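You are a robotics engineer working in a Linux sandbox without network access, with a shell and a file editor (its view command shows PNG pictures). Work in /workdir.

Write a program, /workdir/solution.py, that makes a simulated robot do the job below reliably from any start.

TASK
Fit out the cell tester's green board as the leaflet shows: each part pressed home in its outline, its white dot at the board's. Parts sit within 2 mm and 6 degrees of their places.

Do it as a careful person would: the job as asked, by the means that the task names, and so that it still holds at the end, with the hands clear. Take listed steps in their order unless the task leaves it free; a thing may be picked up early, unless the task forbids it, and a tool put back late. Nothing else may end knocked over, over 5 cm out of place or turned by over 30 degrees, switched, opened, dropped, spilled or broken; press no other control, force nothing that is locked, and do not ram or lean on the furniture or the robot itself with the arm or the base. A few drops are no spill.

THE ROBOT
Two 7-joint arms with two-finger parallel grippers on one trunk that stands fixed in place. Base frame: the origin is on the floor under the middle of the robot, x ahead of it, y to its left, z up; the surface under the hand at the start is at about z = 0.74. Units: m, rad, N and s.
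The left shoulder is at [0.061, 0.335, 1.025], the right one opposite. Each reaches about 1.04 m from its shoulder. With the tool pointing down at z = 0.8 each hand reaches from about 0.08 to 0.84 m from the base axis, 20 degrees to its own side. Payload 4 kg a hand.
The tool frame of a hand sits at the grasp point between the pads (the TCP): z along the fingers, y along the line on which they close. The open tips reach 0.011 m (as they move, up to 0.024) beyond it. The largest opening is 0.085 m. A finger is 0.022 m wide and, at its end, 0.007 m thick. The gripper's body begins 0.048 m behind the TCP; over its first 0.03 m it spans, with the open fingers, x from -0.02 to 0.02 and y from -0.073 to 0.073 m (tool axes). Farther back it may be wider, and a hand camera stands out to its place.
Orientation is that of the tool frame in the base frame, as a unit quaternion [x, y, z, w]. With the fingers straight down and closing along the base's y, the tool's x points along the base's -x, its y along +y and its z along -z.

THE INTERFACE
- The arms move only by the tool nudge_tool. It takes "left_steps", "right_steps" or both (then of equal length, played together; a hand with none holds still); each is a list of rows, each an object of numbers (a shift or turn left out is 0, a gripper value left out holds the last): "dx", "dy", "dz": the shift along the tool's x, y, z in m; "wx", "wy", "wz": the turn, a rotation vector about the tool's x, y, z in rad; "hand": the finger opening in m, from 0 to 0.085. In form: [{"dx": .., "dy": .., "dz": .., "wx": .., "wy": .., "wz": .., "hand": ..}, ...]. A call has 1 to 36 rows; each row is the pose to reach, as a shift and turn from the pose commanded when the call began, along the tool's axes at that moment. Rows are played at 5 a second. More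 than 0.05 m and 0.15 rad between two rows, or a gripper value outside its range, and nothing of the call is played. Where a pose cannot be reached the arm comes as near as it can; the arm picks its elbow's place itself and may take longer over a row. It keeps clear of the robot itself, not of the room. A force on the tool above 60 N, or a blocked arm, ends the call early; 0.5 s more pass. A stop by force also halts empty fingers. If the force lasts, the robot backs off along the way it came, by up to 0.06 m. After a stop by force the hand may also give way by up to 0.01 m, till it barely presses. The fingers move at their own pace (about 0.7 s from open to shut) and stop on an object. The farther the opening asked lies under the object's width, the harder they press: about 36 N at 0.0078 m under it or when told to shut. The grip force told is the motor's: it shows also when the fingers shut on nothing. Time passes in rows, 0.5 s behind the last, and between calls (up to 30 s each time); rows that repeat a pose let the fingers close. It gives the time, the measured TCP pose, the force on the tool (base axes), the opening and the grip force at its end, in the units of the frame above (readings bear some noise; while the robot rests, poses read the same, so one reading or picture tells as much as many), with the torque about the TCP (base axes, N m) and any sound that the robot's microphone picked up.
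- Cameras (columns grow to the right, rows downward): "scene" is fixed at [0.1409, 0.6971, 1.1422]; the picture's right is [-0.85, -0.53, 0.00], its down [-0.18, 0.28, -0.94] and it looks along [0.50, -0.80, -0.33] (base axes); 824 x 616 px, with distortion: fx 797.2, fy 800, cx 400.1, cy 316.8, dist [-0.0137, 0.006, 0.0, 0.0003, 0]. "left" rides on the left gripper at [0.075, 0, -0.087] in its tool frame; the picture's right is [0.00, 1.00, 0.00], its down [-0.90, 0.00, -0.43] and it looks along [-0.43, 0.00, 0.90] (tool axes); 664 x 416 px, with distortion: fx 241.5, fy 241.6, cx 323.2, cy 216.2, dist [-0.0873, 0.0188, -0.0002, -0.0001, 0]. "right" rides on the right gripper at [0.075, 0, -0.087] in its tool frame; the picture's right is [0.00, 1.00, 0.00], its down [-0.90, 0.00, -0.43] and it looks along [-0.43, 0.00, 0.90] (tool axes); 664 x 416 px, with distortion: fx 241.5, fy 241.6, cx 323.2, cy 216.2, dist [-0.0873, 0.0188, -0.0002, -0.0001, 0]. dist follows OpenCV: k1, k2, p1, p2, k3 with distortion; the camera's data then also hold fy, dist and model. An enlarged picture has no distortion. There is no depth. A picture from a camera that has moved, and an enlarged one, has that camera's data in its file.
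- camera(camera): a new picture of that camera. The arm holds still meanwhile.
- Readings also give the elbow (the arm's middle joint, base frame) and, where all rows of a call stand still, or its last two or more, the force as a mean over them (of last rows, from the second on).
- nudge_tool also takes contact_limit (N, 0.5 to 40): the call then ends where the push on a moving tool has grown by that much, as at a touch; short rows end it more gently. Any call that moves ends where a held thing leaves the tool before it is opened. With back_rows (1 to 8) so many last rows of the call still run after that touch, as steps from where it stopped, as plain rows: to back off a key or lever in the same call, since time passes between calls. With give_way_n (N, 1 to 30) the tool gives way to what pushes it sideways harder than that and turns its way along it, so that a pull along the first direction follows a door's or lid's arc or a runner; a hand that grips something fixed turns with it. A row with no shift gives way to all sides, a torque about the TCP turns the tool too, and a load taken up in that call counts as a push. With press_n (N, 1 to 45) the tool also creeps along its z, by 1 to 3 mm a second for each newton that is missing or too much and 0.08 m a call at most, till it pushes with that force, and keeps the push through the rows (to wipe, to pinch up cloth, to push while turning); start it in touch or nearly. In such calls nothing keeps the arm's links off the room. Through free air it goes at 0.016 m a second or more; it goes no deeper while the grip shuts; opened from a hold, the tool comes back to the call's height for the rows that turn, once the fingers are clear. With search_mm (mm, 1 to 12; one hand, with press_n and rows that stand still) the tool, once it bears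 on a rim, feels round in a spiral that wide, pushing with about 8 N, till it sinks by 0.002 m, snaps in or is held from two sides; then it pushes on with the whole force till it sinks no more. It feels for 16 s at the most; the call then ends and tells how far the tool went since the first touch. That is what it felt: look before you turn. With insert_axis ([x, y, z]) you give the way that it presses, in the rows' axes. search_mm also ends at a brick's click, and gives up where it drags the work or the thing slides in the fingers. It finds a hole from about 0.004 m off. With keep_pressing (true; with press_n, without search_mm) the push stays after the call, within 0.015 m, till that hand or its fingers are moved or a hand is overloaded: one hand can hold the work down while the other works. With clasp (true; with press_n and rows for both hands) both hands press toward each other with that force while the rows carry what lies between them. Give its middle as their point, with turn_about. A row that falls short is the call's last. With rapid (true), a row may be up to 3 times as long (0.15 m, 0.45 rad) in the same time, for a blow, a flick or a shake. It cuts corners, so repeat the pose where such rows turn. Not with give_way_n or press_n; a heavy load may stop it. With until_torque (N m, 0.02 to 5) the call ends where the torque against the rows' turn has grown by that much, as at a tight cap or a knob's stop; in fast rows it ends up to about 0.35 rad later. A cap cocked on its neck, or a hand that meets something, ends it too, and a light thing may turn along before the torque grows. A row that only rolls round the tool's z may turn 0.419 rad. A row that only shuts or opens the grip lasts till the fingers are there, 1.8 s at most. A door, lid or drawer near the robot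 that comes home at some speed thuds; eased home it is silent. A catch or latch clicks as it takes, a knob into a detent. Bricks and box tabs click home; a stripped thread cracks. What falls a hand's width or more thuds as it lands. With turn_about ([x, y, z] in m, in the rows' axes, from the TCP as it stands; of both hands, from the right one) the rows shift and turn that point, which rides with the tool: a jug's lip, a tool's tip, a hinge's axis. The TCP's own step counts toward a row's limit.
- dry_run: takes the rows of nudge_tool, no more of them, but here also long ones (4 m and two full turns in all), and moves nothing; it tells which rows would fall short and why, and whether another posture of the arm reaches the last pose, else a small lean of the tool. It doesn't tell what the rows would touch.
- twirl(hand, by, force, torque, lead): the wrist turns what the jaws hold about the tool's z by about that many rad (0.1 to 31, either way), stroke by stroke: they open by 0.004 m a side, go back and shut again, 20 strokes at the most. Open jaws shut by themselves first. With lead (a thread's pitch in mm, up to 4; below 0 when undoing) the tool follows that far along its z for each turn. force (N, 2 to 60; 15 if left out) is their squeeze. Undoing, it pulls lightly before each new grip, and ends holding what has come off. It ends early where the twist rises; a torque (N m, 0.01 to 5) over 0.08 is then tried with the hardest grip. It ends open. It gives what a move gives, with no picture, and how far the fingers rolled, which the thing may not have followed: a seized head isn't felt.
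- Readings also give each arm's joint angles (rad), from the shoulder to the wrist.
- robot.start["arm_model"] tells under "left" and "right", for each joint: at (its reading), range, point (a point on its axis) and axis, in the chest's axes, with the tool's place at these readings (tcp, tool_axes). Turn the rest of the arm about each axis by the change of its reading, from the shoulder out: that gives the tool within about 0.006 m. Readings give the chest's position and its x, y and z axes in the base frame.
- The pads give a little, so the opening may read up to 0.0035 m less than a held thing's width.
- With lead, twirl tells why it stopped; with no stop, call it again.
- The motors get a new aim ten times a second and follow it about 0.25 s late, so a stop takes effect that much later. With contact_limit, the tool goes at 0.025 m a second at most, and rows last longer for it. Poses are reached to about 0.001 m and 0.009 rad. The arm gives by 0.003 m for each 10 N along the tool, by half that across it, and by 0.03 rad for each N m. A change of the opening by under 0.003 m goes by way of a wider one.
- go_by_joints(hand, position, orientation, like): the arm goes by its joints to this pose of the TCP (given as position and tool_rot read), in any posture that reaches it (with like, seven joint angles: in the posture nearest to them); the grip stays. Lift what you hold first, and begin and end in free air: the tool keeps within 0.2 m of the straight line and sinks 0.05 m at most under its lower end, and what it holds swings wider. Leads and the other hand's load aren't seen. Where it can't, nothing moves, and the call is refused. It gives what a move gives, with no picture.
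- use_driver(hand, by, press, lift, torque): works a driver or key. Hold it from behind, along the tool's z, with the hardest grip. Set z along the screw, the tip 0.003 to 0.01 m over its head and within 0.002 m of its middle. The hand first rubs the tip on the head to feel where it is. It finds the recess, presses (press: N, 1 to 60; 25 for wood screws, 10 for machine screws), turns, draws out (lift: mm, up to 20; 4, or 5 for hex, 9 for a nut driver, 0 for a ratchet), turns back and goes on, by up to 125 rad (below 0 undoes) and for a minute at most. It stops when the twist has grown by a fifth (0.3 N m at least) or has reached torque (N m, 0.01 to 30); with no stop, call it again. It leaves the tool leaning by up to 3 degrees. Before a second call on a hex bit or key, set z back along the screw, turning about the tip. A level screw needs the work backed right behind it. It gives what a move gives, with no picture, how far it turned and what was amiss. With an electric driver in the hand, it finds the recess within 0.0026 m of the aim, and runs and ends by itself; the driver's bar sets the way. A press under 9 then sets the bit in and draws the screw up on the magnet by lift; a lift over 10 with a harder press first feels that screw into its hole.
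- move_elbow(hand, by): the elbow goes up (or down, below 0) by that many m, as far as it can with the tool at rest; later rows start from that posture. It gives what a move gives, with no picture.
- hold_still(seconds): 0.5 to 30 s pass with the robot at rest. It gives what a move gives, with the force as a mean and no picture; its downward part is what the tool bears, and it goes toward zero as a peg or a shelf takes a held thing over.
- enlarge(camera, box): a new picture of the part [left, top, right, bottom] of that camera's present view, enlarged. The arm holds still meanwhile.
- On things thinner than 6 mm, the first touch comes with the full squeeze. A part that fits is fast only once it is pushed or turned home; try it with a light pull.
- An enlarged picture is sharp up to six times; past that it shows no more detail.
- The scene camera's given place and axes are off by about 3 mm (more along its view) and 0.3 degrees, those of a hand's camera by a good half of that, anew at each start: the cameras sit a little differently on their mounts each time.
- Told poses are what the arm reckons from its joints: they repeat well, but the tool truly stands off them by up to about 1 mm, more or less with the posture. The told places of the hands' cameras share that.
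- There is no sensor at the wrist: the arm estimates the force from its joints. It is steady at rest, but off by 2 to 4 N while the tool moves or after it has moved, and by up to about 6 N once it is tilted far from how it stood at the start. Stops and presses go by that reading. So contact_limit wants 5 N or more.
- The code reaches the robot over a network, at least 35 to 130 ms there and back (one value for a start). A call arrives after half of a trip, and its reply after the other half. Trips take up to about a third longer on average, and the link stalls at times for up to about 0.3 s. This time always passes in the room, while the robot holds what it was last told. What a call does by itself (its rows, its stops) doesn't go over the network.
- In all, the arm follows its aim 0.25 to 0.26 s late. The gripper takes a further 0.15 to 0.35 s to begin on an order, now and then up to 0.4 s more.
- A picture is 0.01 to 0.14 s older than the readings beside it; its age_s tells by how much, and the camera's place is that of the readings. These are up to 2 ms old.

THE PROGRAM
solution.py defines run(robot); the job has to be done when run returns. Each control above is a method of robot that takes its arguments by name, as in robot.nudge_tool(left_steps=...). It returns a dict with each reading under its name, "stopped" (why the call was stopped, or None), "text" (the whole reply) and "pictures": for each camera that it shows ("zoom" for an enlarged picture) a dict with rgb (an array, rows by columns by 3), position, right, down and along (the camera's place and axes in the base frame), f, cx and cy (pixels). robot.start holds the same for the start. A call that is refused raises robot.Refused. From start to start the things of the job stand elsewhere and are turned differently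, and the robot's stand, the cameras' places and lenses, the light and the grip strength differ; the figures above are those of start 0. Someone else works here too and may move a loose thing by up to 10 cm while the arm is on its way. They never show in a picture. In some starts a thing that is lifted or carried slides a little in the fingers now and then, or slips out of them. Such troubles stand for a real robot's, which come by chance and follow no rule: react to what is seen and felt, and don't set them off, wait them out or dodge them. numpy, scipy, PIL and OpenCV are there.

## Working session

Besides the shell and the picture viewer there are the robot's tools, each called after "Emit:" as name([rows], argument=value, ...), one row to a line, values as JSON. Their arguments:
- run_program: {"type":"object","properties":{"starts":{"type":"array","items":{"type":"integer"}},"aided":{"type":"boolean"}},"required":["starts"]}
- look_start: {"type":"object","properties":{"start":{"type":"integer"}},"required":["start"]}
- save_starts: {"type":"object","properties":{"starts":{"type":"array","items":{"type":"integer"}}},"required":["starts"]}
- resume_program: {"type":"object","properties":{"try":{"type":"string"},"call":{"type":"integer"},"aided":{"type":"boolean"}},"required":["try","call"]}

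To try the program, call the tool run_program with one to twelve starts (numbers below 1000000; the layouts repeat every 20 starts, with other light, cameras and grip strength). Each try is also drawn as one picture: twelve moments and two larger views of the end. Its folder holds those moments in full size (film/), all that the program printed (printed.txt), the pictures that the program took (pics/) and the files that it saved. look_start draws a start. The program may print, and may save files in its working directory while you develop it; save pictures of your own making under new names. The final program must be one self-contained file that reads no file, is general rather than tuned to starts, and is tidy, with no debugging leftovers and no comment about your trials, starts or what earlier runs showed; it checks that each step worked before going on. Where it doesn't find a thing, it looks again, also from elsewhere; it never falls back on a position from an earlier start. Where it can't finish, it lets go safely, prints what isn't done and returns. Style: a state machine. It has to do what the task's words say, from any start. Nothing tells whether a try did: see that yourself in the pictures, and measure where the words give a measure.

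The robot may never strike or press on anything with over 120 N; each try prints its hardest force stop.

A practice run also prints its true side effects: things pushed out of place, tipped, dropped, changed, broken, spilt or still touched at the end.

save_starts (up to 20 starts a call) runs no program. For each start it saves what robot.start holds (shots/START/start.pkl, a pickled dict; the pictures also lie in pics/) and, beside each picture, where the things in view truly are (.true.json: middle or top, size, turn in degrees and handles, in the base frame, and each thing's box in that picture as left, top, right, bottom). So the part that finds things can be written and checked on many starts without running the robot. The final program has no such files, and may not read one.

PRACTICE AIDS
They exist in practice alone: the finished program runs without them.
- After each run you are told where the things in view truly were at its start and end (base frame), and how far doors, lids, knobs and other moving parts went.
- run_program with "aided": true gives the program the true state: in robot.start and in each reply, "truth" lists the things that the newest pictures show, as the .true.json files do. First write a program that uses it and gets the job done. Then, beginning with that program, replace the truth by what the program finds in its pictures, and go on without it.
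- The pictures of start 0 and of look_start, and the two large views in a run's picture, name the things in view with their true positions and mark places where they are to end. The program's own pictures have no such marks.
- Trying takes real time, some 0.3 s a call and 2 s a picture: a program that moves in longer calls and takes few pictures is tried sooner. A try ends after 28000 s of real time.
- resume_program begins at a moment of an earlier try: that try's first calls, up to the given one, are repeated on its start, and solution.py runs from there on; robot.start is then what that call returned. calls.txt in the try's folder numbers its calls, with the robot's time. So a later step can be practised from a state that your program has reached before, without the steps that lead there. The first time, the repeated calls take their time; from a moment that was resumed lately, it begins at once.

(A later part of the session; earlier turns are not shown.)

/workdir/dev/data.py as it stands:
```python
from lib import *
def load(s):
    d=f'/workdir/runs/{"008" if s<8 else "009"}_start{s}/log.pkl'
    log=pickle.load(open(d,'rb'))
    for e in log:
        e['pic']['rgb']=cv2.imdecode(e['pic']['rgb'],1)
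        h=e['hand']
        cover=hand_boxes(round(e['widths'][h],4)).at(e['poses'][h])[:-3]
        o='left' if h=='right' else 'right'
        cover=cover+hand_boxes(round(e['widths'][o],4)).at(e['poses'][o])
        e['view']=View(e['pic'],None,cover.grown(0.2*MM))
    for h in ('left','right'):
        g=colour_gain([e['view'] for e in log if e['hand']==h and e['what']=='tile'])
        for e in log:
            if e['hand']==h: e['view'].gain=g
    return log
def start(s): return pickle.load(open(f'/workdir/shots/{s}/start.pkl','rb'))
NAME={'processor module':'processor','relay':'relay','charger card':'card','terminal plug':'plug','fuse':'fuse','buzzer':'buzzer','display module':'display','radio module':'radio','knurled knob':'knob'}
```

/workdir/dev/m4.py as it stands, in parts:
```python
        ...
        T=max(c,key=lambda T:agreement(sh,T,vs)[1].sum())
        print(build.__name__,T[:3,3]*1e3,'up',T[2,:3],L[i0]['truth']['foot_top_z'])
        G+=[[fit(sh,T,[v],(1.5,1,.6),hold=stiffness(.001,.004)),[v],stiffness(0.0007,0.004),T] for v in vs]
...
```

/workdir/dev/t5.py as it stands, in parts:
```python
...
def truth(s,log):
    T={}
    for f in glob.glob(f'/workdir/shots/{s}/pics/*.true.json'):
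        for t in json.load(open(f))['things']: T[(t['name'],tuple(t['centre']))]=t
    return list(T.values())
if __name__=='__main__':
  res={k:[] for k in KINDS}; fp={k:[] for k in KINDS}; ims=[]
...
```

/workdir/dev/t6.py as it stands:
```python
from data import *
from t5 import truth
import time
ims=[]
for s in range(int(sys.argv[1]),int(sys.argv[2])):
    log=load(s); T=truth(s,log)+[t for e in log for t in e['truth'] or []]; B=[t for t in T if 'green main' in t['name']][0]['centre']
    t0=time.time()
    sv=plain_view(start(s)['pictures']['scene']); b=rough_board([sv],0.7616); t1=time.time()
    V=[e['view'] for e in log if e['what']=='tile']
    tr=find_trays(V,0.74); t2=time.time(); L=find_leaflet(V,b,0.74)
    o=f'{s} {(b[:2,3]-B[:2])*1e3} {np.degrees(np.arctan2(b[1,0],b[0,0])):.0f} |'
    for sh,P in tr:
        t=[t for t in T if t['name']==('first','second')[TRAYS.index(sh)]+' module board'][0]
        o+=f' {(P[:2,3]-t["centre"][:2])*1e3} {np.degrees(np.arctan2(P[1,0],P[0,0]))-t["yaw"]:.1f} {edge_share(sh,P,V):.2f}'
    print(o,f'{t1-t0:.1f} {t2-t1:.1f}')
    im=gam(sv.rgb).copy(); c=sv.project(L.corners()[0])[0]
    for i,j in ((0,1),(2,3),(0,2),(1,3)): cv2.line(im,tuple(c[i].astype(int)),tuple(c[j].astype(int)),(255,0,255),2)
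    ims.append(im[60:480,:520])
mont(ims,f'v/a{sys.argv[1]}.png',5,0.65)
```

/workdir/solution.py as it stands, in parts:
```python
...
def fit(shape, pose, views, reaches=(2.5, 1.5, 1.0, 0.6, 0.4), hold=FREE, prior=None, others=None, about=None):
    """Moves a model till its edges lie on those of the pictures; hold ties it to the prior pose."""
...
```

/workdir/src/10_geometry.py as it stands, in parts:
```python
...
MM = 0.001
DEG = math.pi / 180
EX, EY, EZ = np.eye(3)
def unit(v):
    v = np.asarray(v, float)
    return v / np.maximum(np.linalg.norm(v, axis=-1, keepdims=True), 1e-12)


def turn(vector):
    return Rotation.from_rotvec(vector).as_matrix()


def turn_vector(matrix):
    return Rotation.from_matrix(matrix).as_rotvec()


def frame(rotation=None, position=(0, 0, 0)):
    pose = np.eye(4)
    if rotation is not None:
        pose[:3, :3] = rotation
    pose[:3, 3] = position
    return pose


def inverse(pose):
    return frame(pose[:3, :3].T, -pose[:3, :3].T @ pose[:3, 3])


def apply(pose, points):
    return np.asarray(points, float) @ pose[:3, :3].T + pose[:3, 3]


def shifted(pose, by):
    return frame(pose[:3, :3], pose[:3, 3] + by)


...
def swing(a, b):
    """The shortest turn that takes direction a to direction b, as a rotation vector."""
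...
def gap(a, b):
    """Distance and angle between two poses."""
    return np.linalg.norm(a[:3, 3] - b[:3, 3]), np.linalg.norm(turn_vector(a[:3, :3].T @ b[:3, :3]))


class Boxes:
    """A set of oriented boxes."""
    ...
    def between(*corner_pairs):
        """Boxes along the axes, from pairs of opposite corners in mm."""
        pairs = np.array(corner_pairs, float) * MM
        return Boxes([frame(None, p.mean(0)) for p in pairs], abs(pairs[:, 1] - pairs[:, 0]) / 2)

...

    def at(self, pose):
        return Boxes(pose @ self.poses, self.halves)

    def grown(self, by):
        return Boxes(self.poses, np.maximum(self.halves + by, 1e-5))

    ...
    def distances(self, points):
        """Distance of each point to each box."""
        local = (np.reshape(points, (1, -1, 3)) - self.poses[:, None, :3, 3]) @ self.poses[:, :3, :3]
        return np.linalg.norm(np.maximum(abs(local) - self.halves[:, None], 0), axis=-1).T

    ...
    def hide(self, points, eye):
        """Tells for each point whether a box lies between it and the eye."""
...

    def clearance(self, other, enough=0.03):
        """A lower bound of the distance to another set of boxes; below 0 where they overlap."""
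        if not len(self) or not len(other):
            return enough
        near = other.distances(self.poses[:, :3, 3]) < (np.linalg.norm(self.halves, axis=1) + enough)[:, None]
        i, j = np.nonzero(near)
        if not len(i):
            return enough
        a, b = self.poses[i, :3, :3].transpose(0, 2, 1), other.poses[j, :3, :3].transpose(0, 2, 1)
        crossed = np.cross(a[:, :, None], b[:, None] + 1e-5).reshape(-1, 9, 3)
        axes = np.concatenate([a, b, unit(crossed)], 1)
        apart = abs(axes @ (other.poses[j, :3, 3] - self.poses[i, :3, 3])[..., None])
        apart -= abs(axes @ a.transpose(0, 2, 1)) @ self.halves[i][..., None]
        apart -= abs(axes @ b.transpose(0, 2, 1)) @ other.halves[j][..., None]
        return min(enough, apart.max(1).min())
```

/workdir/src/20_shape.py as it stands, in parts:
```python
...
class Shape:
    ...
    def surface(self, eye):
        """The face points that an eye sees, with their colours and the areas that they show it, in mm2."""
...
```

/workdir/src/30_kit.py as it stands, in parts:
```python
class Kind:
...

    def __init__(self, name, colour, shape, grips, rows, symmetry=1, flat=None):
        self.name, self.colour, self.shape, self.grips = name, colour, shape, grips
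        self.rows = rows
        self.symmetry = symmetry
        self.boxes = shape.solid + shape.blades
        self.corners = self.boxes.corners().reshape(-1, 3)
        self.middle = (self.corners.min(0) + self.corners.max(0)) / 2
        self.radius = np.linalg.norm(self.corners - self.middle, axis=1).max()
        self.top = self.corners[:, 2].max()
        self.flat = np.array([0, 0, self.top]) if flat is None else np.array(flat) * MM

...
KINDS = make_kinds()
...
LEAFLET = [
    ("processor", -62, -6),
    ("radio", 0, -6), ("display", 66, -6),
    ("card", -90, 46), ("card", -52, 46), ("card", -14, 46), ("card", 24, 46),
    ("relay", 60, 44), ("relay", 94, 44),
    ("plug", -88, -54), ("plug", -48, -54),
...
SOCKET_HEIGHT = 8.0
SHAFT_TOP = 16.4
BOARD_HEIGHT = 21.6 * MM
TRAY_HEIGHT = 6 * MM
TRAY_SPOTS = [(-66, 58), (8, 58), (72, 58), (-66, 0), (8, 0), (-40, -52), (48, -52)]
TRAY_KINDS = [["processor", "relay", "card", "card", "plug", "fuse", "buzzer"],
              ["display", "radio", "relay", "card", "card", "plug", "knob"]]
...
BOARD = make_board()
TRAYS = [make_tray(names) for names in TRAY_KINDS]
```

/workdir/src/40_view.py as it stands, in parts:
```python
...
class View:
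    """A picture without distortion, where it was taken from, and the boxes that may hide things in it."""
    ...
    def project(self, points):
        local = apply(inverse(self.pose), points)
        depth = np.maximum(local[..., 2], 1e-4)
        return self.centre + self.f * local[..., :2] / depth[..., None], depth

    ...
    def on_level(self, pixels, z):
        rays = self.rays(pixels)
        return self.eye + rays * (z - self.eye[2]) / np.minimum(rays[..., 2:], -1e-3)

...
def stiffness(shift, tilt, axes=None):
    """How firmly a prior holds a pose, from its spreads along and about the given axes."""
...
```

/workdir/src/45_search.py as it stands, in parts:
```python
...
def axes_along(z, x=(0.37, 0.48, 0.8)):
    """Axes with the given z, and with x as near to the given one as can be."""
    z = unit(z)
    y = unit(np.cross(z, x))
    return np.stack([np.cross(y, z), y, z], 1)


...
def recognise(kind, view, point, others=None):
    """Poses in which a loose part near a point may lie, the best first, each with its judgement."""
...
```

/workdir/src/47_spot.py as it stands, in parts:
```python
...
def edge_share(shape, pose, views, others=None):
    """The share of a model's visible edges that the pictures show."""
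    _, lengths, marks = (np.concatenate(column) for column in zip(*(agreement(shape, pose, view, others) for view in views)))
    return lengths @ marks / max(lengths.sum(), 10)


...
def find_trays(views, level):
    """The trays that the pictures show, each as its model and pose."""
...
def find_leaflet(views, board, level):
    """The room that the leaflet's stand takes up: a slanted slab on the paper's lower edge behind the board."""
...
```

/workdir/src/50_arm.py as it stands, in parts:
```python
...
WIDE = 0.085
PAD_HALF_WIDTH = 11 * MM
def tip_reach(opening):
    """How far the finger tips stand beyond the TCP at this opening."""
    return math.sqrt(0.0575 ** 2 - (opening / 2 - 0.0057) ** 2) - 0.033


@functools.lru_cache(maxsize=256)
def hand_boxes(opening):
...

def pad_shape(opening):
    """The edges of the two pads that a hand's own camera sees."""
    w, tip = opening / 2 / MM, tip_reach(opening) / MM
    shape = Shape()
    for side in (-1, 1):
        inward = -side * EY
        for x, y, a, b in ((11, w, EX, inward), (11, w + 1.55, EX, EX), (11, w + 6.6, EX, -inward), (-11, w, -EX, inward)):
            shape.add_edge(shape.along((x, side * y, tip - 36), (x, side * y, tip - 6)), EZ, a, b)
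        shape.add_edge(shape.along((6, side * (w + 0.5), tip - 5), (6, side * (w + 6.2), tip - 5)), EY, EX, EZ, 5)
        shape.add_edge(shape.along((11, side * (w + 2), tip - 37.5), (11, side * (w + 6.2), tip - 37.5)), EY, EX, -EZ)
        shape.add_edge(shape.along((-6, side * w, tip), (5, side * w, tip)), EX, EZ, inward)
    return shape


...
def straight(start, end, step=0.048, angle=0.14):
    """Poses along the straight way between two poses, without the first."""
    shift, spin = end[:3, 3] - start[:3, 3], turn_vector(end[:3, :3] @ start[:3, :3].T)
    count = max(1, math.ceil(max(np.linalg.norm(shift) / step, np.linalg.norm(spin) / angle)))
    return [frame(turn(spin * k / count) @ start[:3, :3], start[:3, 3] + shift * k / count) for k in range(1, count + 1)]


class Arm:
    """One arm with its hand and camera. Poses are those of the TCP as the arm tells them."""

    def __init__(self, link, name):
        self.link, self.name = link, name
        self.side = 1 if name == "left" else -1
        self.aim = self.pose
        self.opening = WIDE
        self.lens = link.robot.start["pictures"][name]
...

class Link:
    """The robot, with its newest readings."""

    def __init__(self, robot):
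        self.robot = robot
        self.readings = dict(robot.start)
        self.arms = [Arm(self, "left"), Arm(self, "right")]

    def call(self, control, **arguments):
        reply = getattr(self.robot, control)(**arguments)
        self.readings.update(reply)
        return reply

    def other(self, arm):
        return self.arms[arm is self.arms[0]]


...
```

View /workdir/v/a.png

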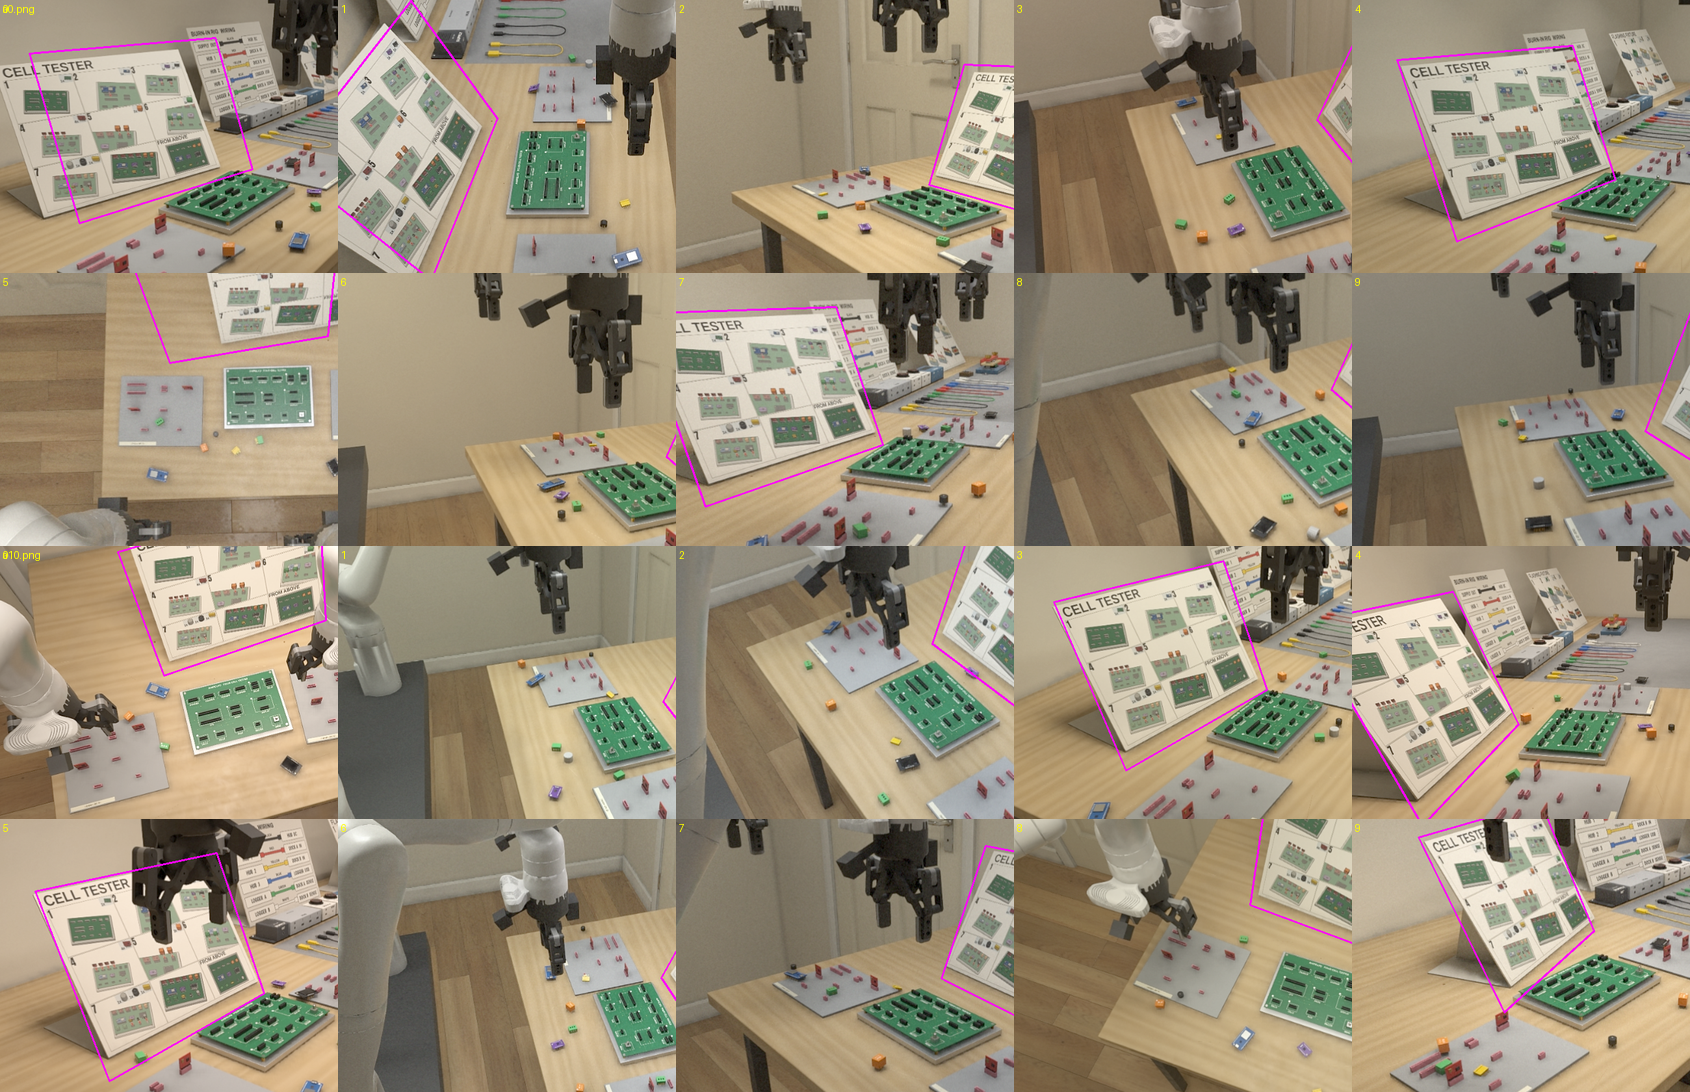

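```bash
cd /workdir
python - <<'E'
s=open('/workdir/src/10_geometry.py').read()
s=s.replace('''def inverse(pose):
    return frame(pose[:3, :3].T, -pose[:3, :3].T @ pose[:3, 3])
''','''def inverse(pose):
    return np.linalg.inv(pose)
''')
s=s.replace('''    def at(self, pose):
        return Boxes(pose @ self.poses, self.halves)
''','''    def at(self, poses):
        """The set moved to a pose, or repeated at each of several."""
        poses = np.reshape(poses, (-1, 1, 4, 4))
        return Boxes(poses @ self.poses, np.tile(self.halves, (len(poses), 1)))
''')
a=s.index("    def clearance(")
s=s[:a]+'''    def clearances(self, other, enough):
        """For each box, a lower bound of its distance to another set; below 0 where they overlap."""
        least = np.full(len(self), float(enough))
        if not len(self) or not len(other):
            return least
        near = other.distances(self.poses[:, :3, 3]) < (np.linalg.norm(self.halves, axis=1) + enough)[:, None]
        near &= (self.distances(other.poses[:, :3, 3]) < (np.linalg.norm(other.halves, axis=1) + enough)[:, None]).T
        i, j = np.nonzero(near)
        a, b = self.poses[i, :3, :3].transpose(0, 2, 1), other.poses[j, :3, :3].transpose(0, 2, 1)
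        crossed = np.cross(a[:, :, None], b[:, None] + 1e-5).reshape(-1, 9, 3)
        axes = np.concatenate([a, b, unit(crossed)], 1)
        apart = abs(axes @ (other.poses[j, :3, 3] - self.poses[i, :3, 3])[..., None])
        apart -= abs(axes @ a.transpose(0, 2, 1)) @ self.halves[i][..., None]
        apart -= abs(axes @ b.transpose(0, 2, 1)) @ other.halves[j][..., None]
        np.minimum.at(least, i, apart[..., 0].max(1))
        return least

    def room(self, poses, other, enough=0.01):
        """For each of several poses, how far this set stays there from another."""
        poses = np.reshape(poses, (-1, 4, 4))
        found = [self.at(poses[k:k + 200]).clearances(other, enough).reshape(-1, len(self)).min(1)
                 for k in range(0, len(poses), 200)]
        return np.concatenate(found) if found else np.zeros(0)

    def lowest(self, pose):
        return self.at(pose).corners()[..., 2].min()


'''
open('/workdir/src/10_geometry.py','w').write(s)

s=open('/workdir/src/50_arm.py').read()
a=s.index("@functools.lru_cache(maxsize=256)"); b=s.index("def pad_shape")
s=s[:a]+'''@functools.lru_cache(maxsize=512)
def hand_boxes(opening, spare=0.0):
    """The boxes that fill a hand as it opens by so much more, in its tool frame; the first four are the fingers."""
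    inner, outer, tip = opening / 2 / MM, (opening + spare) / 2 / MM, tip_reach(opening) / MM
    parts = [((-11, inner, tip - 37.5), (11, outer + 6.9, tip)),
             ((-7, inner + 6.9, tip - 45), (7, outer + 13.8, tip - 6.5)),
             ((-14, inner, tip - 62), (14, outer + 24, tip - 38)),
             ((-20, inner - 2, -60), (20, min(outer + 45, 75), tip - 47))]
    sides = [np.array(part) * (1, side, 1) for part in parts for side in (-1, 1)]
    return Boxes.between(*sides, ((-20, -75, -100), (20, 75, -48)), ((-40, -45, -140), (40, 45, -62)),
                         ((-62, -22, -125), (-30, 22, -70)), ((-48, -48, -200), (90, 48, -135)),
                         ((-48, -48, -360), (48, 48, -200)), ((55, -24, -120), (102, 24, -78)))


'''+s[b:]
a=s.index("class Arm:"); 
s=s[:a]+'''def back(pose, distance):
    """A pose drawn back along the tool's axis."""
    return pose @ frame(None, -distance * EZ)


class Trouble(Exception):
    """A step did not work out."""


class Arm:
    """One arm with its hand and camera. Poses are those of the TCP as the arm tells them."""

    def __init__(self, link, name):
        self.link, self.name = link, name
        self.side = 1 if name == "left" else -1
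        self.aim = self.pose
        self.lens = link.robot.start["pictures"][name]
        self.camera = inverse(self.pose) @ View(self.lens).pose
        self.mount = np.eye(4)
        self.gain = 1.0
        model = link.robot.start["arm_model"][name]
        joints = np.array(model["point"])
        chest = frame(np.transpose(link.readings["chest axes"]), link.readings["chest position"])
        self.shoulder = apply(chest, [*joints[0, :2], joints[1, 2]])
        self.upper, self.lower = (np.linalg.norm(joints[k + 2] - joints[k]) for k in (1, 3))
        self.wrist = np.linalg.norm(model["tcp"] - joints[5])

    def reading(self, key):
        return self.link.readings[f"{self.name}_{key}"]

    @property
    def pose(self):
        return frame(Rotation.from_quat(self.reading("tool_rot")).as_matrix(), self.reading("position"))

    @property
    def width(self):
        return self.reading("gripper_width")

    @property
    def force(self):
        return np.array(self.reading("wrist_force"))

    @property
    def shape(self):
        return hand_boxes(round(max(self.width, 0.0), 4))

    def posture(self, poses):
        """With the elbow up: the arm's stretch, the wrist's bend and roll, and the last joint's angle."""
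        def dot(a, b):
            return (a * b).sum(-1, keepdims=True)

        x, y, z, place = np.moveaxis(np.asarray(poses)[..., :3, :], -1, 0)
        line = place - self.wrist * z - self.shoulder
        stretch = np.sqrt(dot(line, line))
        line = line / stretch
        up = unit(EZ - line[..., 2:] * line)
        cosine = np.clip((self.lower ** 2 + stretch ** 2 - self.upper ** 2) / (2 * self.lower * stretch), -1, 1)
        sine = np.sqrt(1 - cosine ** 2)
        forearm, below = cosine * line - sine * up, -sine * line - cosine * up
        angles = (np.arccos(np.clip(dot(forearm, z), -1, 1)), np.arctan2(dot(np.cross(below, z), forearm), dot(below, z)),
                  self.side * np.arctan2(-dot(forearm, y), dot(forearm, x)))
        return [value[..., 0] for value in (stretch, *angles)]

    def strain(self, poses):
        """How awkward poses are: 0 for an easy one, infinite for one out of reach."""
        stretch, bend, roll, last = self.posture(poses)
        spare = self.upper + self.lower - stretch
        excesses = (0.04 - spare) / 0.03, (bend - 1.75) / 0.2, (0.55 - bend) / 0.25, abs(roll) - 1.4, (abs(last) - 2.5) / 0.4
        possible = (spare > 0.008) & (stretch > 0.27) & (bend > 0.2) & (bend < 1.97) & (abs(roll) < 2.3)
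        return np.where(possible, (np.maximum(excesses, 0) ** 2).sum(0), np.inf)

    def within_reach(self, pose, spare=0.02):
        """A pose, pulled level toward the shoulder as far as the arm's length demands."""
        line = back(pose, self.wrist)[:3, 3] - self.shoulder
        radius = math.sqrt(max((self.upper + self.lower - spare) ** 2 - line[2] ** 2, 0.01))
        return shifted(pose, -max(math.hypot(*line[:2]) - radius, 0) * unit(line * (1, 1, 0)))

    def rows(self, poses, opening=None):
        rows = []
        for step in inverse(self.aim) @ np.array(poses):
            row = dict(zip(("dx", "dy", "dz", "wx", "wy", "wz"), map(float, (*step[:3, 3], *turn_vector(step[:3, :3])))))
            rows.append(row if opening is None else dict(row, hand=float(np.clip(opening, 0, WIDE))))
        return rows

    def would_reach(self, poses):
        """Asks the robot whether the arm can follow these poses."""
        stride = math.ceil(len(poses) / 34)
        try:
            reply = self.link.robot.dry_run(**{f"{self.name}_steps": self.rows(poses[::-1][::stride][::-1])})
        except self.link.robot.Refused:
            return False
        return "would fall short" not in reply["text"]

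    def play(self, poses, opening=None, **options):
        """Follows poses that lie one row apart. Tells whether the last one was reached unhindered."""
        for first in range(0, len(poses), 36):
            batch = poses[first:first + 36]
            reply = self.link.call("nudge_tool", **{f"{self.name}_steps": self.rows(batch, opening)}, **options)
            off, askew = gap(self.pose, batch[-1])
            hindered = reply["stopped"] or off > 0.005 or askew > 0.04
            self.aim = self.pose if hindered or "out of reach" in reply["text"] or "press_n" in options else batch[-1]
            if hindered:
                return False
        return True

    def go(self, pose, opening=None, step=0.048, **options):
        return self.play(straight(self.aim, pose, step), opening, **options)

    def settle(self, pose, tolerance=0.25 * MM, tries=3):
        """Goes to a pose nearby, and takes up what the joints lag behind."""
        for _ in range(tries):
            off, askew = gap(self.pose, pose)
            if off < tolerance and askew < 0.008:
                break
            self.go(self.aim @ inverse(self.pose) @ pose, step=0.01)

    def grip(self, opening):
        self.play([self.aim] * 2, opening)

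    def pixel(self, points):
        """Where points appear in this hand's plain picture."""
        local = apply(inverse(self.pose @ self.camera @ self.mount), points)
        flat = local[..., :2] / np.maximum(local[..., 2:], 1e-3)
        r2 = np.minimum((flat ** 2).sum(-1, keepdims=True), 4)
        k1, k2 = self.lens.get("dist", (0, 0))[:2]
        return flat * (1 + k1 * r2 + k2 * r2 ** 2) * self.lens["f"] + (self.lens["cx"], self.lens["cy"])

    def look(self, point, radius):
        """An enlarged picture that shows about this much round a point."""
        size = np.array(self.lens["rgb"].shape[1::-1])
        distance = np.linalg.norm(point - apply(self.pose, self.camera[:3, 3]))
        half = np.clip(self.lens["f"] * radius / distance / size[1], 1 / 12, 1 / 2) * size
        centre = np.clip(self.pixel(point), half, size - half)
        box = [int(round(value)) for value in (*(centre - half), *(centre + half))]
        picture = self.link.call("enlarge", camera=self.name, box=box)["pictures"]["zoom"]
        other = self.link.other(self)
        cover = self.shape[:6].at(self.pose) + other.shape.at(other.pose)
        return View(picture, self.mount, cover.grown(0.2 * MM), self.gain)

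    def calibrate(self):
        """Finds out how the camera really sits, from where it sees the hand's own pads."""
        view = self.look(apply(self.pose, (0.011, 0, 0.003)), 0.03)
        view.cover = Boxes()
        pads, hold = pad_shape(self.width), stiffness(0.003, 0.004, self.pose[:3, :3])
        starts = [self.pose @ frame(None, np.array(step) * MM) for step in itertools.product((-2, 2), (-2.5, 0, 2.5), (-3, 0, 3))]
        fits = [fit(pads, start, [view], (2, 1.4, 1, 0.6, 0.4), hold, self.pose) for start in starts]
        seen = max(fits, key=lambda pose: edge_share(pads, pose, [view]))
        if edge_share(pads, seen, [view]) < 0.7:
            return False
        self.mount = self.mount @ inverse(view.pose) @ self.pose @ inverse(seen) @ view.pose
        return True


'''+s[s.index("class Link:"):]
open('/workdir/src/50_arm.py','w').write(s)
E
cat > src/60_world.py <<'E'
# ---------------------------------------------------------------- the bench as the robot knows it

class Part:
    """A part that has been found. It is sure once its turn about its own axis has been seen."""

    def __init__(self, kind, pose, sure=False):
        self.kind, self.pose, self.sure = kind, pose, sure
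        self.seated = False

    @property
    def middle(self):
        return apply(self.pose, self.kind.middle)


class Slot:
    """A place on the board."""

    def __init__(self, name, x, y):
        self.kind = KINDS[name]
        self.local = frame(None, np.array([x, y, SOCKET_HEIGHT]) * MM)
        self.lead_in = (SHAFT_TOP - SOCKET_HEIGHT if name == "knob" else 6) * MM
        self.part = None
        self.troubles = 0
        self.done = False


class World:
    def __init__(self, board):
        self.board = board
        self.trays = []
        self.leaflet = Boxes()
        self.parts = []
        self.slots = [Slot(*entry) for entry in LEAFLET]

    @property
    def level(self):
        return self.board[2, 3] - BOARD_HEIGHT

    def furniture(self):
        boxes = Boxes(frame(None, (0.9, 0, self.level - 0.05)), (0.65, 1.2, 0.05)) + self.leaflet + BOARD.solid.at(self.board)
        return sum((tray.solid.at(pose) for tray, pose in self.trays), boxes)

    def part_boxes(self, without=None):
        return sum((part.kind.bulk.at(part.pose) for part in self.parts if part is not without), Boxes())

    def obstacles(self, without=None):
        return self.furniture() + self.part_boxes(without)

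    def loose(self, kind):
        return [part for part in self.parts if part.kind is kind and not part.seated]

    def missing(self, kind):
        return sum(slot.kind is kind and not slot.part for slot in self.slots) - len(self.loose(kind))

    def seats(self, slot):
        """The poses in which a part sits right in a slot."""
        count = slot.kind.symmetry or 12
        return [self.board @ slot.local @ frame(turn(EZ * 2 * math.pi * k / count)) for k in range(count)]

    def holders(self, kind):
        """The poses of a part that stands in one of the trays' holders for its kind."""
        return [pose @ frame(None, np.array([x, y, SOCKET_HEIGHT + 1]) * MM) for tray, pose in self.trays
                for name, (x, y) in zip(TRAY_KINDS[TRAYS.index(tray)], TRAY_SPOTS) if name == kind.name]

    def rested(self, kind, pose, eye):
        """A sighted pose, moved along the line of sight till the part rests on the table or a tray.

        A part that is seen well above them, as on a holder or the board, stays as it is.
        """
        ray = apply(pose, kind.middle) - eye
        corners = apply(pose, kind.corners)
        steps = np.linspace(-0.06, 0.06, 241)
        tried = corners + steps[:, None, None] * ray
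        heights = tried[..., 2] - self.level
        for _, tray in self.trays:
            heights -= TRAY_HEIGHT * (abs(apply(inverse(tray), tried)[..., :2]) < np.array([110, 95]) * MM).all(-1)
        heights = heights.min(1)
        best = np.argmin(abs(heights) + 0.1 * abs(steps * ray[2]))
        raised = (BOARD.solid.at(self.board) + sum((tray.solid[1:].at(at) for tray, at in self.trays), Boxes()))
        if abs(heights[best]) > MM or kind.boxes.room(shifted(pose, steps[best] * ray), raised)[0] < -2 * MM:
            return pose
        return shifted(pose, steps[best] * ray)


E
cat > src/70_plan.py <<'E'
# ---------------------------------------------------------------- planning grasps

STANDOFF = 0.05
LEAST_ROOM = 0.9 * MM
TIGHT, ROOMY = 0.005, 0.011
MOST_LEAN = 62 * DEG


class Grasps:
    """Ways to pinch a part: the tool's poses in the part's frame, the widths, and what each costs
    for merely holding the part and for pressing it home."""

    def __init__(self, poses, widths, holding, pressing):
        self.poses = np.reshape(poses, (-1, 4, 4))
        self.widths, self.holding, self.pressing = (np.atleast_1d(column) for column in (widths, holding, pressing))

    def __len__(self):
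        return len(self.widths)

    def __getitem__(self, chosen):
        return Grasps(self.poses[chosen], self.widths[chosen], self.holding[chosen], self.pressing[chosen])

    def twisted(self, angle):
        return Grasps(frame(turn(angle * EZ)) @ self.poses, self.widths, self.holding, self.pressing)

    def room(self, pose, obstacles, spare=TIGHT, boxes=slice(None)):
        """How far the hand stays from obstacles, for each grasp of a part that has this pose."""
        room = np.zeros(len(self))
        for width in set(self.widths):
            chosen = self.widths == width
            room[chosen] = hand_boxes(width, spare)[boxes].room(pose @ self.poses[chosen], obstacles)
        return room


def grip_costs(face, axes, place, tip):
    """The costs of holding and of pressing with pads that touch some of a face's points."""
    x, _, z = ((face - place) @ axes).T
    depth = np.minimum(PAD_HALF_WIDTH - abs(x), tip - z) / MM
    touched = face[(depth > 0) & (z > tip - 0.036)] / MM
    if depth.max() < 2.2 or not len(touched):
        return math.inf, math.inf
    span = np.linalg.norm(np.ptp(touched, axis=0))
    holding = (max(5 - depth.max(), 0) / 2.2) ** 2 + (max(11 - span, 0) / 6) ** 2
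    aside = np.linalg.norm(touched.mean(0)[:2])
    slant = math.acos(np.clip(-axes[2, 2], -1, 1))
    return holding, 1.5 * holding + (aside / 4) ** 2 + (slant / 0.55) ** 2 + 0.1 * abs(place[:2] @ axes[:2, 0]) / 0.01


def grip_faces(kind):
    """For each way of pinching a kind: the closing direction, the width, and the points that the pads may touch."""
    for axis, width, half, foot, top in kind.grips:
        angles = np.arange(12) * math.pi / 6 if axis is None else (axis * math.pi / 2, axis * math.pi / 2 + math.pi)
        for angle in angles:
            closing = turn(angle * EZ) @ EX
            u, v = np.meshgrid(np.linspace(-half, half, math.ceil(half) + 2), np.linspace(foot, top, math.ceil(top - foot) + 1))
            yield closing, width * MM, (u.reshape(-1, 1) * np.cross(EZ, closing) + v.reshape(-1, 1) * EZ) * MM


@functools.lru_cache(None)
def all_grasps(kind):
    found = []
    for closing, width, face in grip_faces(kind):
        tip = tip_reach(width)
        for angle in np.arange(-180, 180, 15) * DEG:
            along = turn(angle * closing) @ -EZ
            axes = np.stack([np.cross(closing, along), closing, along], 1)
            x, _, z = (face @ axes).T
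            sideways = np.ptp(x) / 2 + PAD_HALF_WIDTH
            depths = np.arange(z.min() + 3 * MM, min(z.max() + 4.5 * MM, z.min() + 0.02), 1.5 * MM)
            for shift, depth in itertools.product((0, *(sideways - np.array([4, 6, 9]) * MM), *(np.array([4, 6, 9]) * MM - sideways)), depths):
                place = axes @ ((x.min() + x.max()) / 2 + shift, 0, depth - tip)
                costs = grip_costs(face, axes, place, tip)
                if costs[0] < 3 and ((kind.corners - place) @ along).min() > tip - 0.04:
                    found.append((frame(axes, place), width, *costs))
    return Grasps(*map(np.array, zip(*found)))


def grasps_of(part):
    """The grasps of a part; those of a lying round one close level."""
    up = part.pose[2, :3]
    round_body = part.kind.grips[0][0] is None
    return all_grasps(part.kind).twisted(math.atan2(up[1], up[0]) if round_body and abs(up[2]) < 0.99 else 0.0)


def present_grasp(kind, tool):
    """The grasp that a hand really has, from its pose in the part's frame."""
    closing = tool[:3, 1]
    _, width, face = max(grip_faces(kind), key=lambda way: way[0] @ closing)
    costs = grip_costs(face, tool[:3, :3], tool[:3, 3], tip_reach(width))
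    return Grasps(tool, width, *np.minimum(costs, (3.0, 12.0)))


def room_cost(room, wanted=2.5 * MM, least=LEAST_ROOM):
    return np.where(room < least, np.inf, (np.maximum(wanted - room, 0) / (1.3 * MM)) ** 2)


def reach_costs(arm, grasps, pose, obstacles, own, limit=8.0, least=LEAST_ROOM):
    """What it costs an arm to take each grasp on a part that has this pose, on top of its own costs."""
    tools = pose @ grasps.poses
    lean = np.arccos(np.clip(-tools[:, 2, 2], -1, 1))
    cost = own + arm.strain(tools) + 0.3 * arm.strain(back(tools, STANDOFF)) + np.where(lean > MOST_LEAN, np.inf, (lean / 0.8) ** 2)
    obstacles = obstacles.near(pose[:3, 3], 0.3)
    for boxes, wanted in ((slice(0, 4), 2.5 * MM), (slice(4, None), 6 * MM)):
        open_ = cost < limit
        room = grasps[open_].room(pose, obstacles, boxes=boxes)
        cost[open_] += room_cost(room - wanted + 2.5 * MM, least=least)
    return np.where(cost < limit, cost, np.inf)


Plan = collections.namedtuple("Plan", "cost arm grasp way")
Seating = collections.namedtuple("Seating", "seat")
Handover = collections.namedtuple("Handover", "pose grasp")
Resting = collections.namedtuple("Resting", "pose")


class Planner:
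    """Finds how a part gets into its slot: directly, from hand to hand, or by way of the table."""

    HANDOVER_COST, RESTING_COST = 2.0, 5.0

    def __init__(self, world, link, part, slot):
        self.world, self.link, self.part, self.slot = world, link, part, slot
        self.obstacles = world.obstacles(part)
        self.grasps = grasps_of(part)

    def seating(self, arm, grasps, least=LEAST_ROOM, limit=8.0):
        """For each grasp, the cost of pressing the part home with it, and the best pose to seat it in."""
        seats = np.array(self.world.seats(self.slot))
        costs = np.array([reach_costs(arm, grasps, seat, self.obstacles, grasps.pressing, limit, least) for seat in seats])
        return costs.min(0), seats[costs.argmin(0)]

    @functools.lru_cache(2)
    def takings(self, arm):
        """The grasps with which an arm could seat the part, with their costs."""
        grasps = self.grasps[self.grasps.pressing < 5]
        costs, _ = self.seating(arm, grasps)
        best = np.argsort(costs)[:min(500, np.isfinite(costs).sum())]
        return grasps[best], costs[best]

    def meeting(self, giver, given, taken):
        """The cheapest pose in front of the board for a part to pass between two grasps, and its cost."""
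        taker = self.link.other(giver)
        left, right = (given, taken) if giver.side > 0 else (taken, given)
        apart, together = right.poses[0, :3, 2] - left.poses[0, :3, 2], right.poses[0, :3, 2] + left.poses[0, :3, 2]
        local = axes_along(apart, together + 0.01 * left.poses[0, :3, 0])
        x = self.world.board[0, 3]
        poses = []
        for pitch, bearing, roll in itertools.product((0, 25, 50, 75), (-25, 0, 25), (-20, 0, 20)):
            rotation = Rotation.from_euler("xyz", (roll, -pitch, bearing), degrees=True).as_matrix() @ axes_along(EY, -EZ) @ local.T
            for place in itertools.product((x - 0.15, x - 0.19), (-0.08, 0, 0.08), (0.07, 0.11)):
                poses.append(frame(rotation, np.add(place, self.world.level * EZ) - rotation @ self.part.kind.middle))
        poses = np.array(poses)
        cost = 8 * (poses[:, :3] @ np.append(self.part.kind.middle, 1))[:, 2] - 8 * self.world.level
        for arm, grasp in ((giver, given), (taker, taken)):
            tools = poses @ grasp.poses[0]
            cost = cost + arm.strain(tools) + 0.3 * arm.strain(back(tools, STANDOFF)) + (np.arccos(-tools[:, 2, 2]) / 1.3) ** 2
        for k in np.argsort(cost)[:12]:
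            if np.isfinite(cost[k]) and min(grasp.room(poses[k], self.obstacles)[0] for grasp in (given, taken)) >= 0.01:
                return cost[k], poses[k]
        return math.inf, None

    def passings(self, given, taken, costs):
        """What it costs to take the part with each of some grasps from a hand that holds it."""
        hand = hand_boxes(given.widths[0], TIGHT).at(given.poses[0])
        costs = np.where(taken.poses[:, :3, 2] @ given.poses[0, :3, 2] < 0.55, costs, np.inf)
        for boxes, wanted in ((slice(0, 2), 3 * MM), (slice(2, None), 5 * MM)):
            open_ = np.isfinite(costs)
            costs[open_] += room_cost(taken[open_].room(np.eye(4), hand, ROOMY, boxes) - wanted + 2.5 * MM)
        return costs

    def hidden(self, given, taken, taker):
        """The share of the part that the giving hand hides from the taking hand's camera."""
        eye = apply(back(taken.poses[0], 0.025), taker.camera[:3, 3])
        points = self.part.kind.shape.surface(eye)[0][::3]
        return hand_boxes(given.widths[0]).at(given.poses[0]).hide(points, eye).mean()

    def handover(self, giver, grasps, costs, bound=math.inf):
        """The cheapest plan in which one of these grasps passes the part to the other hand."""
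        taker = self.link.other(giver)
        taken, seating = self.takings(taker)
        pairs = []
        for k in np.argsort(costs)[:120]:
            if len(taken) and costs[k] + seating[0] + self.HANDOVER_COST < bound:
                passing = self.passings(grasps[[k]], taken, seating) + costs[k] + self.HANDOVER_COST
                pairs += [(passing[j], k, j) for j in np.argsort(passing)[:8] if np.isfinite(passing[j])]
        best = Plan(bound, None, None, None)
        for cost, k, j in sorted(pairs)[:80]:
            if cost < best.cost:
                cost += (self.hidden(grasps[[k]], taken[[j]], taker) / 0.55) ** 3
                extra, pose = self.meeting(giver, grasps[[k]], taken[[j]])
                if cost + extra < best.cost:
                    best = Plan(cost + extra, giver, grasps[[k]], Handover(pose, taken[[j]]))
        return best

    def resting_poses(self):
        """Poses for the part on a free spot of the table in front of the board, each with its cost."""
        kind, board = self.part.kind, self.world.board[:3, 3]
        spots = np.array([(board[0] - x, board[1] + y, self.world.level + 0.02) for x in (0.14, 0.17) for y in np.arange(-0.2, 0.21, 0.02)])
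        things = self.obstacles[1:]
        spot = spots[np.argmin(abs(spots[:, 1]) + 20 * np.maximum(0.05 - things.distances(spots).min(1), 0))]
        for up, cost in kind.rests:
            for yaw in np.arange(0, 360, 30) * DEG:
                rotation = turn(yaw * EZ) @ turn(swing(np.array(up, float), EZ))
                pose = frame(rotation, spot - rotation @ kind.middle)
                yield cost, shifted(pose, (self.world.level - kind.boxes.lowest(pose)) * EZ)

    def resting(self, arm, grasps, costs, least=LEAST_ROOM):
        """The cheapest plan in which one of these grasps sets the part down where both hands reach it."""
        chosen = np.argsort(costs)[:80]
        grasps, best = grasps[chosen], Plan(math.inf, None, None, None)
        for cost, pose in self.resting_poses():
            total = reach_costs(arm, grasps, pose, self.obstacles, np.zeros(len(grasps)), least=least) + costs[chosen] + cost + self.RESTING_COST
            if total.min() < best.cost:
                best = Plan(total.min(), arm, grasps[[total.argmin()]], Resting(pose))
        return best

    def onward(self, options, least=LEAST_ROOM, limit=8.0, may_pass=True, may_rest=True):
        """The cheapest plan, from each arm's grasps with the costs of getting them."""
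        best = Plan(math.inf, None, None, None)
        for arm, grasps, costs in options:
            seating, seats = self.seating(arm, grasps, least, limit)
            k = np.argmin(seating + costs)
            if seating[k] + costs[k] < best.cost:
                best = Plan(seating[k] + costs[k], arm, grasps[[k]], Seating(seats[k]))
        for arm, grasps, costs in options if may_rest else []:
            if best.cost > self.RESTING_COST + (costs + grasps.holding).min():
                best = min(best, self.resting(arm, grasps, costs + grasps.holding, least), key=lambda plan: plan.cost)
        for arm, grasps, costs in options if may_pass else []:
            best = min(best, self.handover(arm, grasps, costs + grasps.holding, best.cost), key=lambda plan: plan.cost)
        return best

    def from_table(self, may_rest=True):
        """The cheapest plan that begins by picking the part up."""
        options = []
        for arm in self.link.arms:
            costs = reach_costs(arm, self.grasps, self.part.pose, self.obstacles, np.zeros(len(self.grasps)))
            tools = self.part.pose @ self.grasps.poses
            turning = np.arccos(np.clip(((tools[:, :3, :3] * arm.aim[:3, :3]).sum((1, 2)) - 1) / 2, -1, 1))
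            nearby = (turning < 0.3) & (np.linalg.norm(arm.aim[:3, 3] - self.part.middle) < 0.12)
            costs += 0.05 * turning - 0.7 * nearby
            if np.isfinite(costs).any():
                options.append((arm, self.grasps[np.isfinite(costs)], costs[np.isfinite(costs)]))
        return self.onward(options, may_rest=may_rest)

    def from_hand(self, arm, grasp, may_pass=True):
        """The cheapest plan for a part that an arm holds."""
        return self.onward([(arm, grasp, np.zeros(1))], least=-0.3 * MM, limit=25.0, may_pass=may_pass)


E
python - <<'E'
s=open('/workdir/src/30_kit.py').read()
s=s.replace('''    def __init__(self, name, colour, shape, grips, rows, symmetry=1, flat=None):
        self.name, self.colour, self.shape, self.grips = name, colour, shape, grips
        self.rows = rows
        self.symmetry = symmetry
        self.boxes = shape.solid + shape.blades
''','''    def __init__(self, name, colour, shape, grips, rows, symmetry=1, flat=None):
        self.name, self.colour, self.shape, self.grips = name, colour, shape, grips
        self.rows = rows
        self.symmetry = symmetry
        self.rests = [(EZ, 0.0)] if len(rows) != 1 or name == "buzzer" else [(EY, 0.0), (-EY, 0.0)]
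        if name in ("relay", "knob", "buzzer"):
            self.rests += [(side, 3.0) for side in (EX, -EX, EY, -EY)]
        self.boxes = shape.solid + shape.blades
        self.bulk = self.boxes
''')
open('/workdir/src/30_kit.py','w').write(s)
E
cat > dev/t7.py <<'E'
from data import *
from t5 import truth
import time
class R:
    def __init__(s,st): s.start=st
def world_of(s):
    log=load(s); T=truth(s,log)+[t for e in log for t in e['truth'] or []]; B=[t for t in T if 'green main' in t['name']][0]['centre']
    W=World(frame(turn(-EZ*90*DEG),(B[0],B[1],0.7616)))
    V=[e['view'] for e in log if e['what']=='tile']
    W.trays=find_trays(V,0.74); W.leaflet=find_leaflet(V,W.board,0.74)
    seen=[]
    for t in truth(s,log):
        if t['name'] not in NAME: continue
        k=KINDS[NAME[t['name']]]; c=np.array(t['centre'])
        if any(np.linalg.norm(c-x)<0.01 for x in seen): continue
        seen.append(c)
        es=[e for e in log if e['what']=='part' and np.linalg.norm(c-e['part']['centre'])<0.01]
        if t['tilt']<3 or k.name=='card' or not es:
            if t['tilt']>5: print('no view',s,k.name)
            Rm=turn(EZ*t['yaw']*DEG)
        else:
            v=es[0]['view']; Rm=recognise(k,v,v.on_level(v.project(c)[0],0.75))[0].pose[:3,:3]
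        P=frame(Rm,c-Rm@k.middle); P=shifted(P,(t['foot_top_z'][0]-k.boxes.lowest(P))*EZ if t['tilt']<3 else 0*EZ)
        if k.boxes.lowest(P)<0.74: P=shifted(P,(0.74-k.boxes.lowest(P))*EZ)
        W.parts.append((k.name,P))
    return W.board,[(TRAYS.index(a),b) for a,b in W.trays],W.leaflet.poses,W.leaflet.halves,W.parts
if __name__=='__main__':
    pickle.dump({s:world_of(s) for s in range(int(sys.argv[1]),int(sys.argv[2]))},open(f'v/w{sys.argv[1]}.pkl','wb'))
E
python dev/t7.py 0 10 & python dev/t7.py 10 20; wait
cat > dev/t8.py <<'E'
from data import *
import time
class R:
    def __init__(s,st): s.start=st
D={**pickle.load(open('v/w0.pkl','rb')),**pickle.load(open('v/w10.pkl','rb'))}
def build(s):
    b,tr,lp,lh,parts=D[s]; W=World(b); W.trays=[(TRAYS[i],p) for i,p in tr]; W.leaflet=Boxes(lp,lh); W.parts=[Part(KINDS[n],P,True) for n,P in parts]
    return W,Link(R(start(s)))
def desc(g,k):
    T=g.poses[0]; ax='x' if abs(T[0,1])>0.9 else 'y' if abs(T[1,1])>0.9 else 'r'
    tip=apply(T,(0,0,tip_reach(g.widths[0])))/MM
    return f'{ax}{np.degrees(np.arccos(-T[2,2])):.0f}@{tip.round().astype(int).tolist()}'.replace(' ','')
if __name__=='__main__':
  for s in map(int,sys.argv[1].split(',')):
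    W,L=build(s); out=[]; t0=time.time()
    for slot in W.slots:
        c=W.loose(slot.kind)
        if not c: out.append(slot.kind.name+' none'); continue
        part=max(c,key=lambda p:p.pose[1,3])
        o=slot.kind.name[:4]
        for k in range(3):
            p=Planner(W,L,part,slot).from_table(may_rest=k==0)
            if not p.arm: o+=' FAIL'; break
            o+=f' {p.arm.name[0]}{type(p.way).__name__[0]}{p.cost:.1f}'+(' '+desc(p.grasp,part.kind) if '-v' in sys.argv else '')
            if isinstance(p.way,Handover) and '-v' in sys.argv: o+='>'+desc(p.way.grasp,part.kind)
            if not isinstance(p.way,Resting): break
            part.pose=p.way.pose
        part.pose=W.seats(slot)[0]; part.seated=True; slot.part=part; out.append(o)
    print(s,f'{time.time()-t0:.0f}s',' | '.join(out))
E
python dev/t8.py 9,5 -v; python -c "
import sys; sys.path.insert(0,'dev')
from lib import *
import time
for k in KINDS.values(): t=time.time(); print(k.name,len(all_grasps(k)),round(time.time()-t,1),end='; ')"
```

```text
9 38s proc lS0.6 x0@[0,0,-2] | radi rS2.0 x0@[0,0,1] | disp lS0.3 x0@[0,0,-2] | card lS0.1 y0@[0,0,12] | card lS0.1 y0@[0,0,12] | card rS0.2 y0@[0,0,6] | card rS0.1 y0@[0,0,12] | rela lS0.2 y0@[0,0,6] | rela rS0.1 y0@[0,0,9] | plug rH4.1 x75@[0,-1,-5]>x15@[0,0,8] | plug rH3.8 x90@[0,3,-6]>x0@[0,0,9] | knob lS0.0 r0@[0,0,3] | buzz lS0.2 y0@[0,0,-1] | fuse rR6.3 x90@[0,1,14] rH5.7 x90@[0,1,-6]>y0@[0,0,8]
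5 20s proc lS1.7 x15@[0,1,0] | radi rR5.7 x15@[0,11,-1] rS0.6 x15@[0,1,-1] | disp rS0.2 x0@[0,0,-2] | card rS5.1 x45@[0,1,11] | card rS3.6 x30@[0,4,20] | card rS2.8 x15@[0,4,19] | card rS2.8 x15@[0,7,19] | rela rS2.6 x15@[0,-11,7] | rela rS2.8 x15@[0,10,13] | plug lH4.2 x75@[0,0,-8]>x15@[0,8,11] | plug rH4.0 x75@[0,0,-6]>x15@[0,0,8] | knob rS0.1 r0@[0,0,3] | buzz rS0.2 r0@[0,0,-3] | fuse lR6.4 x90@[0,-1,14] lH5.8 x90@[0,-1,-6]>y0@[0,0,8]
processor 4728 0.2; radio 5096 0.2; display 4720 0.2; card 5744 0.2; relay 6460 0.3; plug 6396 0.3; fuse 5144 0.2; buzzer 10848 0.4; knob 14435 0.6; 
```

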